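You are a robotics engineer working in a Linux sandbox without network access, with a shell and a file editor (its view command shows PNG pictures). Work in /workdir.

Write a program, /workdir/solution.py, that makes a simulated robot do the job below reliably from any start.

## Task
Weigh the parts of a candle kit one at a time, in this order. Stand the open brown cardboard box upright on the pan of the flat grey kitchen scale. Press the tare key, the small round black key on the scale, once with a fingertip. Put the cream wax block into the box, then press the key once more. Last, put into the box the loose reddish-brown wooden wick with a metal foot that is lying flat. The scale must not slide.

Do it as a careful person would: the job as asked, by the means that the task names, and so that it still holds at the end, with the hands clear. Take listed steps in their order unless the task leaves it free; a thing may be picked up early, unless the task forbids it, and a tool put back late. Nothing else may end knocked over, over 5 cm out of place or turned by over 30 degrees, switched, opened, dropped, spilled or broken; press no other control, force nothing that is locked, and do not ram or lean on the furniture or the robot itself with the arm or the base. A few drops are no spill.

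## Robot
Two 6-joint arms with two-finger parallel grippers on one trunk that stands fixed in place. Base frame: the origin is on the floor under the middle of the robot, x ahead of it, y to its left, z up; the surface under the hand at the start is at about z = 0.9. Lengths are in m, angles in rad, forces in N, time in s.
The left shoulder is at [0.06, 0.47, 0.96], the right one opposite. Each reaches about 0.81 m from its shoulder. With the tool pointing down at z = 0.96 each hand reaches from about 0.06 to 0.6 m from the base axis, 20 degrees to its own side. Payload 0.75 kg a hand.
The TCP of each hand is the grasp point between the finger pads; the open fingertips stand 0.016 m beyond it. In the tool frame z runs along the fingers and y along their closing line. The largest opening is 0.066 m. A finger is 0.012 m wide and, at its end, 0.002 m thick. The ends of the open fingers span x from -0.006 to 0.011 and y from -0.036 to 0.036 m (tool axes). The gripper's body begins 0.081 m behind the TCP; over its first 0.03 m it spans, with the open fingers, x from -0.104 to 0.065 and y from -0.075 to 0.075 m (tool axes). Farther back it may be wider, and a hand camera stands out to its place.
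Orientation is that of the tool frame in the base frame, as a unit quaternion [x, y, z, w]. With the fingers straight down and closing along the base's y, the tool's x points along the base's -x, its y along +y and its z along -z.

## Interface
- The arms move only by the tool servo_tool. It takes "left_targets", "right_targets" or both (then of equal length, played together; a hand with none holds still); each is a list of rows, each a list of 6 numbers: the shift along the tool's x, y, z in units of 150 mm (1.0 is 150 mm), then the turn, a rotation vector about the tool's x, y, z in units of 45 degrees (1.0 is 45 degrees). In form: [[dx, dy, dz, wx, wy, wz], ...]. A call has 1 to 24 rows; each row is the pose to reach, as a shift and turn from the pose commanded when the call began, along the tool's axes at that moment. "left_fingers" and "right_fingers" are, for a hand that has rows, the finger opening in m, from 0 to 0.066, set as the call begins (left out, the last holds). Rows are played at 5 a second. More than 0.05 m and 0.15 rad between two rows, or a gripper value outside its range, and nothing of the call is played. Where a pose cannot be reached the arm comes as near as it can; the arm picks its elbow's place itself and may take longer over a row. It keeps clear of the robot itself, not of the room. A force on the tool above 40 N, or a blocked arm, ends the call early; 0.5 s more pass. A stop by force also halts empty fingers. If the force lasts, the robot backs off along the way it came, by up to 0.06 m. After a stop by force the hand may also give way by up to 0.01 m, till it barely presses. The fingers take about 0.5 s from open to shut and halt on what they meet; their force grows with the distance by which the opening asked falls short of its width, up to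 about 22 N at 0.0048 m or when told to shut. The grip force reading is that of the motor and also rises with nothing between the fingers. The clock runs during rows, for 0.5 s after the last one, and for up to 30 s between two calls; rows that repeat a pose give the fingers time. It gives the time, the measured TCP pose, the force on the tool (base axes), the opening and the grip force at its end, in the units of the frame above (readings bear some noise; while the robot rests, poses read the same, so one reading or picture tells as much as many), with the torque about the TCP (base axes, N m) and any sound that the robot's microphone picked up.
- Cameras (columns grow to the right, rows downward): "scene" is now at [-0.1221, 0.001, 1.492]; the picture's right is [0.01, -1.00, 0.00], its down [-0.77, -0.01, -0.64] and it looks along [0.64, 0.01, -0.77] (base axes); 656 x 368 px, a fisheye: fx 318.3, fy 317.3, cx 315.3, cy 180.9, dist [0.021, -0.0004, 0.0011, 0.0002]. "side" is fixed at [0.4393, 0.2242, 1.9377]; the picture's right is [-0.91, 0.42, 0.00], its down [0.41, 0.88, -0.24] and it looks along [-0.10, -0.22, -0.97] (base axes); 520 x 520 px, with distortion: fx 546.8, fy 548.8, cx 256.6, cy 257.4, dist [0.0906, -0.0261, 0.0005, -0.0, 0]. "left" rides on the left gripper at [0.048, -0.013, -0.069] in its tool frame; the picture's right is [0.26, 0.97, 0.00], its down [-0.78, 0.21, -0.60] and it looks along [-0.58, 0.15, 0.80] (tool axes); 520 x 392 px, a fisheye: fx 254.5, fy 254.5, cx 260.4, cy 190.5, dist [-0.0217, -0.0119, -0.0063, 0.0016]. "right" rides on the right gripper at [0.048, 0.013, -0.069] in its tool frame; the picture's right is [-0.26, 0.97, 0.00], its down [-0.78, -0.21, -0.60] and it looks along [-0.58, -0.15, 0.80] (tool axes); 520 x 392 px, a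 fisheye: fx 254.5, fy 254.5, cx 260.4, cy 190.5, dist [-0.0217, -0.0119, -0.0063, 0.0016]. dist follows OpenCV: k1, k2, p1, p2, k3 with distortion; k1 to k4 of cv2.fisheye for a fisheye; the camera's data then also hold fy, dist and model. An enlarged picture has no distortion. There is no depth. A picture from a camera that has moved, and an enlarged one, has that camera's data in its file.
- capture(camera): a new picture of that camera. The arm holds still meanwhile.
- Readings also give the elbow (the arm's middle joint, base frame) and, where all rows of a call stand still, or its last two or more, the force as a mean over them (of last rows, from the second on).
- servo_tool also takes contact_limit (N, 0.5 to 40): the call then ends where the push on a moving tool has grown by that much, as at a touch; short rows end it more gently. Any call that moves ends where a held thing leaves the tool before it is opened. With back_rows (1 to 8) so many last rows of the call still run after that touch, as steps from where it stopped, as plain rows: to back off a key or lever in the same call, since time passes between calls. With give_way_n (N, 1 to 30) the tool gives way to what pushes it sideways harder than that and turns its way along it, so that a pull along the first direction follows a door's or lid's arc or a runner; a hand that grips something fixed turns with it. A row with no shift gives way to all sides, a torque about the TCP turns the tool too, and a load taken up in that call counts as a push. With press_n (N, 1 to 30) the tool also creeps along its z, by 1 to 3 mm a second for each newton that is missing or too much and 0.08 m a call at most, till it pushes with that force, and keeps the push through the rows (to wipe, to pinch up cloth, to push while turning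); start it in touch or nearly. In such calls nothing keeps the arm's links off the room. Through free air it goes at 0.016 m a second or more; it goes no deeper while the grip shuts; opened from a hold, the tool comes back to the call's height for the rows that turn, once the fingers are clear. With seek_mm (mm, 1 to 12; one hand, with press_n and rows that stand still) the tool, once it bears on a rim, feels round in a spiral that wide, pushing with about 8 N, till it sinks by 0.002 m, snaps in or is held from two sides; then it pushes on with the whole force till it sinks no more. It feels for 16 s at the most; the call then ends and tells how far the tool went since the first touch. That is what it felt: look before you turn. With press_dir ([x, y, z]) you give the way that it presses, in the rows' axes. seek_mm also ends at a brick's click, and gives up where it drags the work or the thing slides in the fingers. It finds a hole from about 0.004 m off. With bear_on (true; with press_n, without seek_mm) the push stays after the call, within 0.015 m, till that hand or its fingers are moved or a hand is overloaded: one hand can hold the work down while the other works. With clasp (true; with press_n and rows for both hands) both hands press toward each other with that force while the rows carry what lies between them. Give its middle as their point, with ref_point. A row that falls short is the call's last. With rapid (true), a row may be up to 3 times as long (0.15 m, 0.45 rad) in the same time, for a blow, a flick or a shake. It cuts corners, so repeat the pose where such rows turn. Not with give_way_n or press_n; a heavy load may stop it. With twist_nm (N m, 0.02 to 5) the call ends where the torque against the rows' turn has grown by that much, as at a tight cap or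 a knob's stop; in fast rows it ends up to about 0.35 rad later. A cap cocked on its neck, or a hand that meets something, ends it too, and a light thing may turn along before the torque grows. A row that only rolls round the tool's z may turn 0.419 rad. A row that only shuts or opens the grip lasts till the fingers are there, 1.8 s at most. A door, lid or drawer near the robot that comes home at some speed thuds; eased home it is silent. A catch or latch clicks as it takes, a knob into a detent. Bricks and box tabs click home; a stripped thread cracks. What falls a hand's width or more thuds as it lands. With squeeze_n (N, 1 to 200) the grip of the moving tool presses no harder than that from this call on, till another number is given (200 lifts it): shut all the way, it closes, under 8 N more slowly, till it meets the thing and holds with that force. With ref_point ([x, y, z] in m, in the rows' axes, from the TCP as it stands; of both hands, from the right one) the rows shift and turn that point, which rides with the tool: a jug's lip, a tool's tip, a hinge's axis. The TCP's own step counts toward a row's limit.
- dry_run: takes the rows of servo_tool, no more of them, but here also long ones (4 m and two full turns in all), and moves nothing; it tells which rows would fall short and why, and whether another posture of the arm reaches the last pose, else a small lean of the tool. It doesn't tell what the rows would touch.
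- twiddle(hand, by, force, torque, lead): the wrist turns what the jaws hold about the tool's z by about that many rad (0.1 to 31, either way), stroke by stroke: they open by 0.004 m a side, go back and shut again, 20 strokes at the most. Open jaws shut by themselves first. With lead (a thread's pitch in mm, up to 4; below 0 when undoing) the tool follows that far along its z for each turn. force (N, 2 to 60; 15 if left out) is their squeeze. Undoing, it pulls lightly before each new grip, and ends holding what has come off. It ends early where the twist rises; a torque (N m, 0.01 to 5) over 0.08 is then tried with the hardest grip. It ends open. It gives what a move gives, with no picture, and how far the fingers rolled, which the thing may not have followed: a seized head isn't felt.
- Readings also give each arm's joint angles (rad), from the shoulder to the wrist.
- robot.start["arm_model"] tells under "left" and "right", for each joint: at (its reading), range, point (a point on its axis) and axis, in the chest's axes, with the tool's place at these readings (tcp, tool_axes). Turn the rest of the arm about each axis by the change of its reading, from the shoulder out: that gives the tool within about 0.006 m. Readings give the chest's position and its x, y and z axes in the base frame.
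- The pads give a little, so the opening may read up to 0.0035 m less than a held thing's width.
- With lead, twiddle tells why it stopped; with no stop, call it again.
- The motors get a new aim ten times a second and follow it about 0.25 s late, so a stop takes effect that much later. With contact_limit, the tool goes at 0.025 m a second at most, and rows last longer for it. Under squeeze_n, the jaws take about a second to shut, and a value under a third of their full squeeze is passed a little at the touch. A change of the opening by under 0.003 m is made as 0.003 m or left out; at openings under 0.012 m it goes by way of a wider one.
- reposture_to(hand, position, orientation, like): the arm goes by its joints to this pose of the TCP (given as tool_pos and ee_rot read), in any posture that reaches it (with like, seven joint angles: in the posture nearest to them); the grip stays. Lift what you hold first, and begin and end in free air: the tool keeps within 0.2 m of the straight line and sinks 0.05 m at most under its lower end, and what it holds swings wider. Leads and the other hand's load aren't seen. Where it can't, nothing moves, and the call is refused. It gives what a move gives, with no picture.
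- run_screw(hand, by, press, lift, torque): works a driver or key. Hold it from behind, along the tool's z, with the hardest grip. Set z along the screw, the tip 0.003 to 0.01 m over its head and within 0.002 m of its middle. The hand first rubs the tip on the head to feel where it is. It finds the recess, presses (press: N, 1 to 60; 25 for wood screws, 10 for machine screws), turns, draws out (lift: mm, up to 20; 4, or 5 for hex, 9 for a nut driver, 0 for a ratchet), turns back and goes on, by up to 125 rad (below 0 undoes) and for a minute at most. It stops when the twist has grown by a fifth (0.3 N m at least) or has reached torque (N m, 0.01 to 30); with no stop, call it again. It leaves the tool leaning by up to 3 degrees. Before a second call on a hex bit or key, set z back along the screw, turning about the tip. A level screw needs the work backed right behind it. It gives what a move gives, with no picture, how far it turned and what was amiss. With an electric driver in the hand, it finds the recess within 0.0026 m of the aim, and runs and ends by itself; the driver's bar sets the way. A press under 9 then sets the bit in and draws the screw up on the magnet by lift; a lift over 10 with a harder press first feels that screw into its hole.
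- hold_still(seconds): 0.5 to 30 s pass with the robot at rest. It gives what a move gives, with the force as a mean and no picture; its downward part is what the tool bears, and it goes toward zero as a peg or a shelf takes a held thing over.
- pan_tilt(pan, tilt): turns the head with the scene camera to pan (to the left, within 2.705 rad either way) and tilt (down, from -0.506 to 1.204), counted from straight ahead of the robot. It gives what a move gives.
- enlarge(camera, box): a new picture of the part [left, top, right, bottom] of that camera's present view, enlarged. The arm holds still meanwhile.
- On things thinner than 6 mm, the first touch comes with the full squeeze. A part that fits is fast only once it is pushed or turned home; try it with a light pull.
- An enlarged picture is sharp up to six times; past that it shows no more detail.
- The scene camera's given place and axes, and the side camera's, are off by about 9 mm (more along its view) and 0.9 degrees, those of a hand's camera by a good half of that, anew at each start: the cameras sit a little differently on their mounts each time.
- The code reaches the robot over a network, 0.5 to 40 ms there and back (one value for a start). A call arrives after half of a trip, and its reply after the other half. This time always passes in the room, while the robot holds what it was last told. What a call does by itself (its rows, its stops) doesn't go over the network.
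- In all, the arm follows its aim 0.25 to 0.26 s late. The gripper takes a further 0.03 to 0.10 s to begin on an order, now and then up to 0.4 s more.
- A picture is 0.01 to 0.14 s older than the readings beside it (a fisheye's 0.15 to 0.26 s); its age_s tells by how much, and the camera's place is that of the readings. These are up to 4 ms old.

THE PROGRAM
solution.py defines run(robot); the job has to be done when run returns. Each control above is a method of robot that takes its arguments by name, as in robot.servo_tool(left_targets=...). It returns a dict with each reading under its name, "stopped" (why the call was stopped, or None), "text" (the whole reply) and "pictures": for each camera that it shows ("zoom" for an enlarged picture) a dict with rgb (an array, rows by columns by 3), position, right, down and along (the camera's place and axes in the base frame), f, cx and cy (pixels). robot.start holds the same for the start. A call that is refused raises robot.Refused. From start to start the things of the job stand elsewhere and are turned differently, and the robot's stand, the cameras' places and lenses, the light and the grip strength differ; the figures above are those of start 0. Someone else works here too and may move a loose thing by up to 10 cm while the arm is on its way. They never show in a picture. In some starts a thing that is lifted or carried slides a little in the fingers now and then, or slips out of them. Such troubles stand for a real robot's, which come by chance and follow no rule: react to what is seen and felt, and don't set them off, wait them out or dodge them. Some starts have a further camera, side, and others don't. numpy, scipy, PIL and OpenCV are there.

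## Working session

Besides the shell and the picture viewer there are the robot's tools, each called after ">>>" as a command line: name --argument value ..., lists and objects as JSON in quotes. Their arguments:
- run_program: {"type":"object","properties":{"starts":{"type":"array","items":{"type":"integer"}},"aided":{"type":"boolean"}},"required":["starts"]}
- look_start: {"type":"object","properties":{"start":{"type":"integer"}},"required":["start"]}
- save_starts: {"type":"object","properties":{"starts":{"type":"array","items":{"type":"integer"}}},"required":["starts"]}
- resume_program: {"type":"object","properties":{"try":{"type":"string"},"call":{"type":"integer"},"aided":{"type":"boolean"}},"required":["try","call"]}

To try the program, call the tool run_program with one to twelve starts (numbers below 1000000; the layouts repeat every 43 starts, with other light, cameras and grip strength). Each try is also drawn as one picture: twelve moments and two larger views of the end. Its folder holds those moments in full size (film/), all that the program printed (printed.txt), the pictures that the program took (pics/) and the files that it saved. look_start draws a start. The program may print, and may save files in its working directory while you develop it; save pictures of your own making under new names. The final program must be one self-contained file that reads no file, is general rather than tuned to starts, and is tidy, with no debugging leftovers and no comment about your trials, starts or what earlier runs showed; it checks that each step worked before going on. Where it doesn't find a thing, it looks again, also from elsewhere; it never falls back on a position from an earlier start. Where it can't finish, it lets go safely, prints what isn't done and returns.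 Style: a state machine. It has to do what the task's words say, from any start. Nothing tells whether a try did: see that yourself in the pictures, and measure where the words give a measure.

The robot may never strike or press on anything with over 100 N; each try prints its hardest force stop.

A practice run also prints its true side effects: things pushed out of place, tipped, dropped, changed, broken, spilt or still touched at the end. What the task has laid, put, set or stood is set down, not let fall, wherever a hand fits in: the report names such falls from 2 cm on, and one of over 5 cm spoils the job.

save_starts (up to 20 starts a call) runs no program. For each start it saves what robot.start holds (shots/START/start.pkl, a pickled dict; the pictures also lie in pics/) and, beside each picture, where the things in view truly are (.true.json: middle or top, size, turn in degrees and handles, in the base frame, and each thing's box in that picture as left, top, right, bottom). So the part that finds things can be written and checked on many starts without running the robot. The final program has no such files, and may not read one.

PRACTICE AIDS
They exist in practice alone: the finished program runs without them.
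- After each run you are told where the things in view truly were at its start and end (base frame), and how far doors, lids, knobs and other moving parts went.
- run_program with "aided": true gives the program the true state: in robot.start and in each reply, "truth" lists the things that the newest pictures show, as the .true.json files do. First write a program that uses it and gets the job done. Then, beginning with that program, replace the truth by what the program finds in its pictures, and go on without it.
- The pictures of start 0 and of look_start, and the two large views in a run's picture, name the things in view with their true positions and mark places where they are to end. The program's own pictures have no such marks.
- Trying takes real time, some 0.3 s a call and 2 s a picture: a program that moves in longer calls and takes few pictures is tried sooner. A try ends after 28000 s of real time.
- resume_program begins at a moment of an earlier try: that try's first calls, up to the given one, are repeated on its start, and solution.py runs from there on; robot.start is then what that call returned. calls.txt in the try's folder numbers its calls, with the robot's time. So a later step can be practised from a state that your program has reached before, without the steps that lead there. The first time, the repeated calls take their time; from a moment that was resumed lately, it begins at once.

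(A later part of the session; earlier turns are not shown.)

```bash
cd /workdir; ls; wc -l dev/*.py; ls runs | tail -20
```

```text
build.sh
dev
m.py
montage.py
pics
runs
shots
solution.py
start0
survey.py
tmp
    43 dev/base0.py
    39 dev/base1.py
    73 dev/debug.py
   226 dev/p1_geometry.py
   213 dev/p2_vision.py
   259 dev/p3_map.py
   344 dev/p4_planner.py
   100 dev/p5_arm.py
   111 dev/p6_eyes.py
   354 dev/p7_job.py
    27 dev/vis0.py
    37 dev/vis1.py
    26 dev/x_data.py
    39 dev/x_drv.py
    22 dev/x_ik.py
    26 dev/x_rail.py
  1939 total
011_start87
012_start87
013_start87
014_start109
014_start86
014_start89
014_start94
015_start109
016_start103
016_start109
016_start121
016_start127
017_start100
017_start110
017_start123
017_start126
017_start128
017_start91
017_start96
017_start98
```

```bash
cd /workdir; cat dev/p1_geometry.py dev/p2_vision.py
```

```text
"""Weigh a candle kit: box on the scale, tare, wax into the box, tare, wick into the box.

The job is a state machine (class Job). Below it are
  - a map that holds the things' poses and the errors of the cameras and arms, fitted to outlines in pictures,
  - a planner that searches for hand poses that are in reach and clear of the things,
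  - a driver that plays joint paths and makes up for the joints' friction.
Poses are 4 x 4 matrices, or stacks of them; lengths are in m and angles in rad.
"""
import math
from collections import Counter, namedtuple
from contextlib import suppress
from enum import Enum, auto

import cv2
import numpy as np
from numpy.linalg import inv, norm
from scipy.ndimage import binary_fill_holes, map_coordinates
from scipy.spatial.transform import Rotation

# ---------------------------------------------------------------- sizes of the things and of the hand

TABLE = 0.9
BOX_SIDE, BOX_HEIGHT, BOX_WALL = 0.125, 0.09, 0.0025
SCALE_SIZE = np.array([0.17, 0.22, 0.018])
PAN_MIDDLE, PAN_SIZE = np.array([0.0, 0.018, 0.018]), np.array([0.146, 0.14])
KEY_TOP, KEY_RADIUS = np.array([0.055, -0.086, 0.021]), 0.009
DISPLAY_MIDDLE, DISPLAY_SIZE = np.array([0.0, -0.086, 0.018]), np.array([0.06, 0.024])
WAX_SIZE, WAX_ROUNDING = np.array([0.07, 0.05, 0.028]), 0.0045
WICK_LENGTH, WICK_WIDTH, WICK_THICKNESS = 0.127, 0.0143, 0.001
FOOT_SIZE, FOOT_MIDDLE = np.array([0.002, 0.019, 0.015]), np.array([-0.0625, 0.0, 0.0])

OPEN = 0.066
FINGERTIP = np.array([0.0036, 0.0, 0.016])
# Cross-sections of a finger: z, then its span in x, then its span in y counted from the pad.
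FINGER_SECTIONS = np.array([[16, -1.3, 8.6, 0, 1.65], [-15, -12.1, 14.8, 2.9, 15.1], [-27, -18.5, 19.5, 4, 21],
                            [-37, -23, 23.5, 5, 25], [-48, -28, 27, 6, 26.5], [-57, -21, 22, 6, 26.5],
                            [-72, -21, 21, 6, 26.5]]) / 1000


# ---------------------------------------------------------------- geometry

def shift(x=0.0, y=0.0, z=0.0):
    x, y, z = np.broadcast_arrays(x, y, z)
    pose = np.tile(np.eye(4), x.shape + (1, 1))
    pose[..., 0, 3], pose[..., 1, 3], pose[..., 2, 3] = x, y, z
    return pose


def turn(axis, angle):
    angle = np.asarray(angle, float)
    i, j = {"x": (1, 2), "y": (2, 0), "z": (0, 1)}[axis]
    pose = np.tile(np.eye(4), angle.shape + (1, 1))
    pose[..., i, i] = pose[..., j, j] = np.cos(angle)
    pose[..., j, i], pose[..., i, j] = np.sin(angle), -np.sin(angle)
    return pose


def make_pose(rotation, position):
    pose = np.eye(4)
    pose[:3, :3], pose[:3, 3] = rotation, position
    return pose


def nudge(six):
    """The pose of a shift and a rotation vector."""
    six = np.array(six, float)
    pose = shift(six[..., 0], six[..., 1], six[..., 2])
    pose[..., :3, :3] = Rotation.from_rotvec(six[..., 3:]).as_matrix()
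    return pose


def nudged(pose, six):
    """The pose shifted along, and turned on the spot about, its parent's axes."""
    change = nudge(six)
    result = change @ pose
    result[..., :3, 3] = change[..., :3, 3] + pose[..., :3, 3]
    return result


def difference(pose, other):
    """What nudges the other pose onto this one."""
    return np.r_[pose[:3, 3] - other[:3, 3], Rotation.from_matrix(pose[:3, :3] @ other[:3, :3].T).as_rotvec()]


def six_of(pose):
    return np.r_[pose[:3, 3], Rotation.from_matrix(pose[:3, :3]).as_rotvec()]


def moved(pose, by):
    """The pose shifted along the base's axes."""
    by = np.asarray(by, float)
    return shift(by[..., 0], by[..., 1], by[..., 2]) @ pose


def apply(pose, points):
    return np.asarray(points) @ np.swapaxes(pose[..., :3, :3], -1, -2) + (
        pose[..., None, :3, 3] if pose.ndim > 2 else pose[:3, 3])


def unit(vectors):
    return vectors / (norm(vectors, axis=-1, keepdims=True) + 1e-12)


def over(value, limit=0.0):
    return np.maximum(value - limit, 0.0)


DOWN = turn("y", math.pi)


def leaning(azimuth, tilt, roll):
    """A tool that points down, leans out towards the azimuth, and has turned about the vertical by roll."""
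    return turn("z", azimuth) @ turn("y", -tilt) @ turn("z", roll - azimuth) @ DOWN


def slant(azimuth, tilt):
    """The upward direction that leans back from the azimuth by tilt."""
    return np.stack([-np.sin(tilt) * np.cos(azimuth), -np.sin(tilt) * np.sin(azimuth), np.cos(tilt)], -1)


def corners(size, middle=(0, 0, 0)):
    signs = np.array([[i, j, k] for i in (-1, 1) for j in (-1, 1) for k in (-1, 1)])
    return signs * np.asarray(size) / 2 + middle


def frame_points(size, middle=(0, 0, 0), spacing=0.008):
    """Points along the twelve edges of a cuboid."""
    ends = corners(size, middle)
    pairs = [(a, a | bit) for a in range(8) for bit in (1, 2, 4) if not a & bit]
    lines = [np.linspace(ends[a], ends[b], 2 + int(norm(ends[a] - ends[b]) / spacing)) for a, b in pairs]
    return np.unique(np.concatenate(lines).round(5), axis=0)


def finger_corners(opening, side, depths):
    x0, x1, y0, y1 = (np.interp(-np.asarray(depths), -FINGER_SECTIONS[:, 0], FINGER_SECTIONS[:, k]) for k in range(1, 5))
    return np.array([[x[n], side * (opening / 2 + y[n]), z] for n, z in enumerate(depths)
                     for x in (x0, x1) for y in (y0, y1)])


def finger_points(opening):
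    return np.concatenate([finger_corners(opening, side, np.arange(0.016, -0.073, -0.008)) for side in (-1, 1)])


def body_points(camera_side):
    """The rail, the hand camera with its stalk, the wrist and the bracket opposite the camera."""
    camera = np.array([0.053, 0.013 * camera_side, -0.082])
    bracket = shift(-0.088, 0, -0.117) @ turn("y", 0.42)
    return np.concatenate([
        frame_points([0.044, 0.152, 0.025], [0, 0, -0.0845]),
        camera + 0.013 * np.r_[np.eye(3), -np.eye(3), unit(corners([1, 1, 1]))],
        np.linspace([0.022, 0, -0.085], camera, 5),
        frame_points([0.06, 0.058, 0.1], [-0.009, 0, -0.15], 0.02),
        apply(bracket, frame_points([0.05, 0.048, 0.028], spacing=0.012)),
        np.linspace([-0.04, 0, -0.105], [-0.064, 0, -0.11], 4)])


def cuboid_distance(points, size, middle=(0, 0, 0)):
    x, y, z = (np.abs(points[..., k] - np.float32(middle[k])) - np.float32(size[k] / 2) for k in range(3))
    return np.sqrt(over(x) ** 2 + over(y) ** 2 + over(z) ** 2) + np.minimum(np.maximum(np.maximum(x, y), z), 0)


def pit_distance(points):
    """The distance to the box's walls for points that are to stay inside them or above the rim."""
    across = BOX_SIDE / 2 - BOX_WALL - np.maximum(np.abs(points[..., 0]), np.abs(points[..., 1]))
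    up = points[..., 2] - BOX_HEIGHT
    return np.sqrt(over(across) ** 2 + over(up) ** 2) + np.minimum(np.maximum(across, up), 0)


def behind_walls(eye, points):
    """Whether the box's walls hide points from an eye, all in the box's frame."""
    lines = points + np.linspace(0, 0.2, 60)[:, None, None] * unit(eye - points)
    inside = np.abs(lines[..., :2]).max(-1) < BOX_SIDE / 2
    before_eye = np.linspace(0, 0.2, 60)[1:, None] < norm(eye - points, axis=-1)
    return ((inside[1:] != inside[:-1]) & (lines[:-1, :, 2] < BOX_HEIGHT + 0.002) & before_eye).any(0)


def clearance(poses, points, things):
    """The least distance from points that ride on each pose to any of the things."""
    least = np.full(poses.shape[:-2], 1.0)
    for thing in things:
        local = apply((inv(thing.pose) @ poses).astype(np.float32), np.asarray(points, np.float32))
        least = np.minimum(least, thing.shape.distance(local).min(-1))
    return least


def lowest(poses, points):
    return (poses[..., 2, :3] @ points.T).min(-1) + poses[..., 2, 3]


def highest(poses, points):
    return (poses[..., 2, :3] @ points.T).max(-1) + poses[..., 2, 3]


class Kinematics:
    """One arm. Its angles: azimuth, upper arm from the vertical, elbow bend, forearm roll, wrist pitch, tool roll."""
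    LOW = np.array([-2.0, -1.2, 0.0, -1.9, 0.3, -2.85])
    HIGH = np.array([2.0, 1.37, 2.7, 1.9, 2.12, 2.85])

    def __init__(self, start, side):
        model = start["arm_model"][side]
        points = np.array(model["point"])
        self.shoulder = np.array(start["chest position"]) + points[1] @ np.array(start["chest axes"])
        self.upper, self.fore = norm(points[3] - points[1]), norm(points[5] - points[3])
        self.hand = norm(np.array(model["tcp"]) - points[5])

    def forward(self, q):
        q = np.moveaxis(np.asarray(q), -1, 0)
        return (shift(*self.shoulder) @ turn("z", q[0]) @ turn("y", q[1]) @ shift(z=self.upper) @ turn("y", q[2])
                @ shift(z=self.fore) @ turn("z", q[3]) @ turn("y", q[4]) @ turn("z", q[5]) @ shift(z=self.hand))

    def wrist(self, pose):
        return pose[..., :3, 3] - self.hand * pose[..., :3, 2] - self.shoulder

    def inverse(self, pose):
        wrist = self.wrist(pose)
        a, b = self.upper, self.fore
        azimuth = np.arctan2(wrist[..., 1], wrist[..., 0])
        bend = np.arccos(np.clip(((wrist ** 2).sum(-1) - a * a - b * b) / (2 * a * b), -1, 0.99))
        upper = (np.arctan2(np.hypot(wrist[..., 0], wrist[..., 1]), wrist[..., 2])
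                 - np.arctan2(b * np.sin(bend), a + b * np.cos(bend)))
        rest = turn("y", -upper - bend) @ turn("z", -azimuth) @ pose
        return np.stack([azimuth, upper, bend, np.arctan2(rest[..., 1, 2], rest[..., 0, 2]),
                         np.arccos(np.clip(rest[..., 2, 2], -1, 1)), np.arctan2(rest[..., 2, 1], -rest[..., 2, 0])], -1)

    def spare_reach(self, pose):
        return self.upper + self.fore - norm(self.wrist(pose), axis=-1)


# ---------------------------------------------------------------- pictures

def tint(colour):
    """Brightness, redness and yellowness of white-balanced colours. Shadows leave the last two alone."""
    level = colour.mean(-1)
    return level, (colour[..., 0] - colour[..., 1]) / (level + 0.02), (colour[..., 1] - colour[..., 2]) / (level + 0.02)


def looks_like(kind, colour):
    level, red, yellow = tint(colour)
    if kind == "box":
        return (level > 0.1) & (yellow > 0.16) & (red > 0.4 * yellow) & (red < 1.05 * yellow)
    if kind == "wick":
        return (level > 0.1) & (red > 0.19) & (red > 1.1 * yellow) & (red < 2.1 * yellow)
    if kind == "wax":
        return (level > 0.4) & (yellow > 0.06) & (yellow < 0.19) & (np.abs(red - 0.03) < 0.05)
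    if kind == "display":
        return (level > 0.3) & (red < -0.055) & (yellow > 0.03)
    return (level < 0.36) & ((red + yellow) * level < 0.045)


class View:
    """A picture, white-balanced on the bench top, with its lens and its camera's nominal pose."""
    ANGLES = np.linspace(0, 1.5, 1501)

    def __init__(self, picture, camera):
        self.camera = camera
        axes = np.column_stack([picture["right"], picture["down"], picture["along"]])
        self.nominal = make_pose(Rotation.from_matrix(axes).as_matrix(), picture["position"])
        self.focal = np.array([picture["f"], picture.get("fy", picture["f"])])
        self.centre = np.array([picture["cx"], picture["cy"]])
        if picture.get("model") == "fisheye":
            stretch = np.polyval(np.r_[np.asarray(picture["dist"])[::-1], 1], self.ANGLES ** 2)
            self.radius = np.maximum.accumulate(self.ANGLES * stretch)
        else:
            self.radius = np.tan(self.ANGLES)
        rgb = np.asarray(picture["rgb"], np.float32)
        self.size = np.array(rgb.shape[1::-1])
        self.colour = cv2.GaussianBlur(rgb / self.white(rgb), (0, 0), 0.8)

    @staticmethod
    def white(rgb):
        """The colour of the bench top: the bright, nearly neutral pixels."""
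        pixels = rgb[::4, ::4].reshape(-1, 3)
        neutral = pixels[(pixels.min(1) > 0.8 * pixels.max(1)) & (pixels.min(1) > 70)]
        if len(neutral) < 200:
            return np.full(3, 230, np.float32)
        level = neutral.mean(1)
        return np.median(neutral[(level >= np.percentile(level, 60)) & (level <= np.percentile(level, 92))], 0)

    def pixels(self, points):
        """Where points in the camera's frame appear."""
        off = np.hypot(points[..., 0], points[..., 1]) + 1e-12
        radius = np.interp(np.arctan2(off, points[..., 2]), self.ANGLES, self.radius)
        return self.centre + self.focal * points[..., :2] * (radius / off)[..., None]

    def rays(self, pixels):
        off = (np.asarray(pixels, float) - self.centre) / self.focal
        radius = norm(off, axis=-1, keepdims=True) + 1e-12
        angle = np.interp(radius, self.radius, self.ANGLES)
        return np.concatenate([off * np.sin(angle) / radius, np.cos(angle)], -1)

    def sample(self, pixels):
        """The colours at the pixels; black off the picture."""
        where = [pixels[..., 1], pixels[..., 0]]
        return np.stack([map_coordinates(self.colour[..., k], where, order=1) for k in range(3)], -1)

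    def blobs(self, kind, least):
        """The contours of the patches of a colour that have at least so many pixels."""
        mask = looks_like(kind, self.colour).astype(np.uint8)
        if kind == "display":
            mask = cv2.morphologyEx(mask, cv2.MORPH_CLOSE, np.ones((3, 3)))
        mask = cv2.morphologyEx(mask, cv2.MORPH_OPEN, np.ones((3, 3)))
        contours = cv2.findContours(mask, cv2.RETR_EXTERNAL, cv2.CHAIN_APPROX_NONE)[0]
        return [contour[:, 0] for contour in contours if cv2.contourArea(contour) >= least]


class Outline:
    """A convex part of one colour: its corners, the radius that rounds them, and corners that aren't its true end."""

    def __init__(self, kind, points, rounding=0.0, open_end=None):
        self.kind, self.points, self.rounding = kind, np.asarray(points), rounding
        self.open_end = np.zeros(len(self.points), bool) if open_end is None else open_end(self.points)

    def rim(self, view, pose):
        """Samples of the silhouette at a pose in the camera's frame: their edges' ends, pixels and outward normals."""
        points = apply(pose, self.points)
        middle = unit(points.mean(0))
        across = unit(np.cross(middle, [0.3, 1, 0.1]))
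        flat = points @ np.column_stack([across, np.cross(middle, across)]) / np.maximum(points @ middle, 1e-3)[:, None]
        hull = cv2.convexHull(flat.astype(np.float32), returnPoints=False)[:, 0]
        ends, shares = [], []
        for a, b in zip(hull, np.roll(hull, -1)):
            if not (self.open_end[a] and self.open_end[b]):
                count = int(np.clip(norm(np.diff(view.pixels(points[[a, b]]), axis=0)) / 4, 1, 40))
                ends += [(a, b) if np.cross(points[a], points[b]) @ middle < 0 else (b, a)] * count
                shares += list((np.arange(count) + 0.5) / count)
        ends, shares = np.array(ends), np.array(shares)[:, None]
        first, second = points[ends[:, 0]], points[ends[:, 1]]
        outward = unit(np.cross(first, second))
        spots = first + shares * (second - first) + self.rounding * outward
        pixels = view.pixels(spots)
        normals = unit(view.pixels(spots + 1e-4 * unit(second - first)) - pixels)[:, ::-1] * [1, -1]
        normals *= np.sign((normals * (view.pixels(spots + 1e-4 * outward) - pixels)).sum(-1, keepdims=True))
        return ends, spots, pixels, normals

    def trace(self, view, pose, reach, box=None):
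        """Looks for the silhouette within so many pixels, where no box (a pose) hides it. Returns the Edges found."""
        ends, spots, pixels, normals = self.rim(view, pose)

        def colours(offsets):
            return view.sample(pixels[:, None] + normals[:, None] * offsets[..., None])

        steps = np.arange(-reach - 4, reach + 5.0)
        inside = looks_like(self.kind, colours(steps))
        windows = np.lib.stride_tricks.sliding_window_view(inside, 9, axis=1)
        scores = windows @ (np.array([1, 1, 1, 1, 0, -1, -1, -1, -1]) / 4) - 0.1 * np.abs(steps[4:-4]) / reach
        offsets = steps[4 + scores.argmax(1)]
        dark = self.kind in ("key", "finger")
        for _ in range(3):
            profile = colours(offsets[:, None] + np.linspace(-3.5, 3.5, 15))
            inner, outer = profile[:, :2].mean(1), profile[:, -2:].mean(1)
            contrast = inner - outer
            weights = contrast - (0.0 if dark else 0.85) * contrast.mean(-1, keepdims=True)
            cover = ((profile - outer[:, None]) * weights[:, None]).sum(-1) / ((contrast * weights).sum(-1)[:, None] + 1e-9)
            offsets = offsets + 7.5 * (np.clip(cover, -0.2, 1.2).mean(1) - 0.5)
        found = (scores.max(1) > 0.6) & looks_like(self.kind, inner) & ~looks_like("black", outer)
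        if dark:
            found &= (contrast.mean(-1) < -0.12) & (inner.max(-1) > 0.02)
        beside = colours(np.array([-3.0, 3.0]))
        hidden = looks_like("black", beside)[:, 1:].any(1) if dark else looks_like("black", beside).any(1)
        if self.kind == "box":
            may_be_mirrored = (self.points[ends, 2] < 0.001).all(1)
            hidden |= may_be_mirrored | looks_like("wax", beside[:, 0])
        elif box is not None:
            behind = behind_walls(inv(box)[:3, 3], apply(inv(box), spots))
            found, hidden = found & ~behind, hidden | behind
        rays = view.rays(pixels + normals * offsets[:, None])
        return Edges(self, view, ends[found], norm(spots[found], axis=-1), rays[found], int((~hidden & ~found).sum()), len(found))


class Edges:
    """Rays to points on a silhouette, with the corners of the edge that each belongs to."""

    def __init__(self, outline, view, ends, distances, rays, missing, wanted):
        self.outline, self.ends, self.distances, self.rays = outline, ends, distances, rays
        self.missing, self.wanted, self.focal = missing, wanted, view.focal[0]

    def misfit(self, poses):
        """By how many pixels the rays pass outside the silhouette, for a stack of poses in the camera's frame."""
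        points = apply(poses, self.outline.points)
        outward = unit(np.cross(points[:, self.ends[:, 0]], points[:, self.ends[:, 1]]))
        return self.focal * ((outward * self.rays).sum(-1) - self.outline.rounding / self.distances)

    def quality(self, agreeing):
        """The share of the silhouette that so many fitting points make; 0 unless they are most of what is in sight."""
        convincing = agreeing >= max(0.62 * (len(self.rays) + self.missing), 0.2 * self.wanted)
        return agreeing / self.wanted if convincing else 0.0


# ---------------------------------------------------------------- shapes

class Shape:
    """One way for a thing to rest, in a frame whose z is up and whose y runs across the place to grip it."""

    def __init__(self, outlines, points, distance, width=0.0, slope=0.0):
        self.outlines, self.points, self.distance, self.width = outlines, points, distance, width
        self.rest = shift(z=-lowest(turn("y", slope), points)) @ turn("y", slope)


Thing = namedtuple("Thing", "shape pose")
KEY_RING = turn("z", np.arange(16) * math.pi / 8)[:, :3, 0] * KEY_RADIUS


def box_shape():
    size, middle = [BOX_SIDE, BOX_SIDE, BOX_HEIGHT], [0, 0, BOX_HEIGHT / 2]
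    return Shape([Outline("box", corners(size, middle))], frame_points(size, middle, 0.02),
                 lambda points: cuboid_distance(points, size, middle), BOX_WALL)


def scale_shape():
    middle = [0, 0, SCALE_SIZE[2] / 2]
    key = np.concatenate([KEY_TOP + 1.02 * KEY_RING - [0, 0, depth] for depth in (0.0005, 0.003)])
    return Shape([Outline("display", corners([*DISPLAY_SIZE, 0.0002], DISPLAY_MIDDLE)), Outline("key", key)],
                 corners(SCALE_SIZE, middle), lambda points: cuboid_distance(points, SCALE_SIZE, middle))


def wax_shape(axes):
    size = WAX_SIZE[axes]
    return Shape([Outline("wax", corners(size - 2 * WAX_ROUNDING), WAX_ROUNDING)], frame_points(size, spacing=0.014),
                 lambda points: cuboid_distance(points, size), size[1])


def wick_shape(axes):
    strip, foot = np.array([WICK_LENGTH, WICK_WIDTH, WICK_THICKNESS])[axes], FOOT_SIZE[axes]
    wood = Outline("wick", corners(strip - [0.004, 0, 0], [0.002, 0, 0]), open_end=lambda points: points[:, 0] < 0)
    return Shape([wood], np.r_[frame_points(strip, spacing=0.016), corners(foot, FOOT_MIDDLE)],
                 lambda points: np.minimum(cuboid_distance(points, strip), cuboid_distance(points, foot, FOOT_MIDDLE)),
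                 strip[1], (foot[2] - strip[2]) / 2 / WICK_LENGTH)


SHAPES = {"scale": [scale_shape()],
          "box": [box_shape()],
          "wax": [wax_shape([0, 1, 2]), wax_shape([0, 2, 1]), wax_shape([1, 2, 0])],
          "wick": [wick_shape([0, 1, 2]), wick_shape([0, 2, 1])]}
PIT = Shape([], SHAPES["box"][0].points, pit_distance)


def finger_outlines(opening):
    return [Outline("finger", finger_corners(opening, side, FINGER_SECTIONS[:2, 0]),
                    open_end=lambda points: points[:, 2] < 0) for side in (-1, 1)]
```

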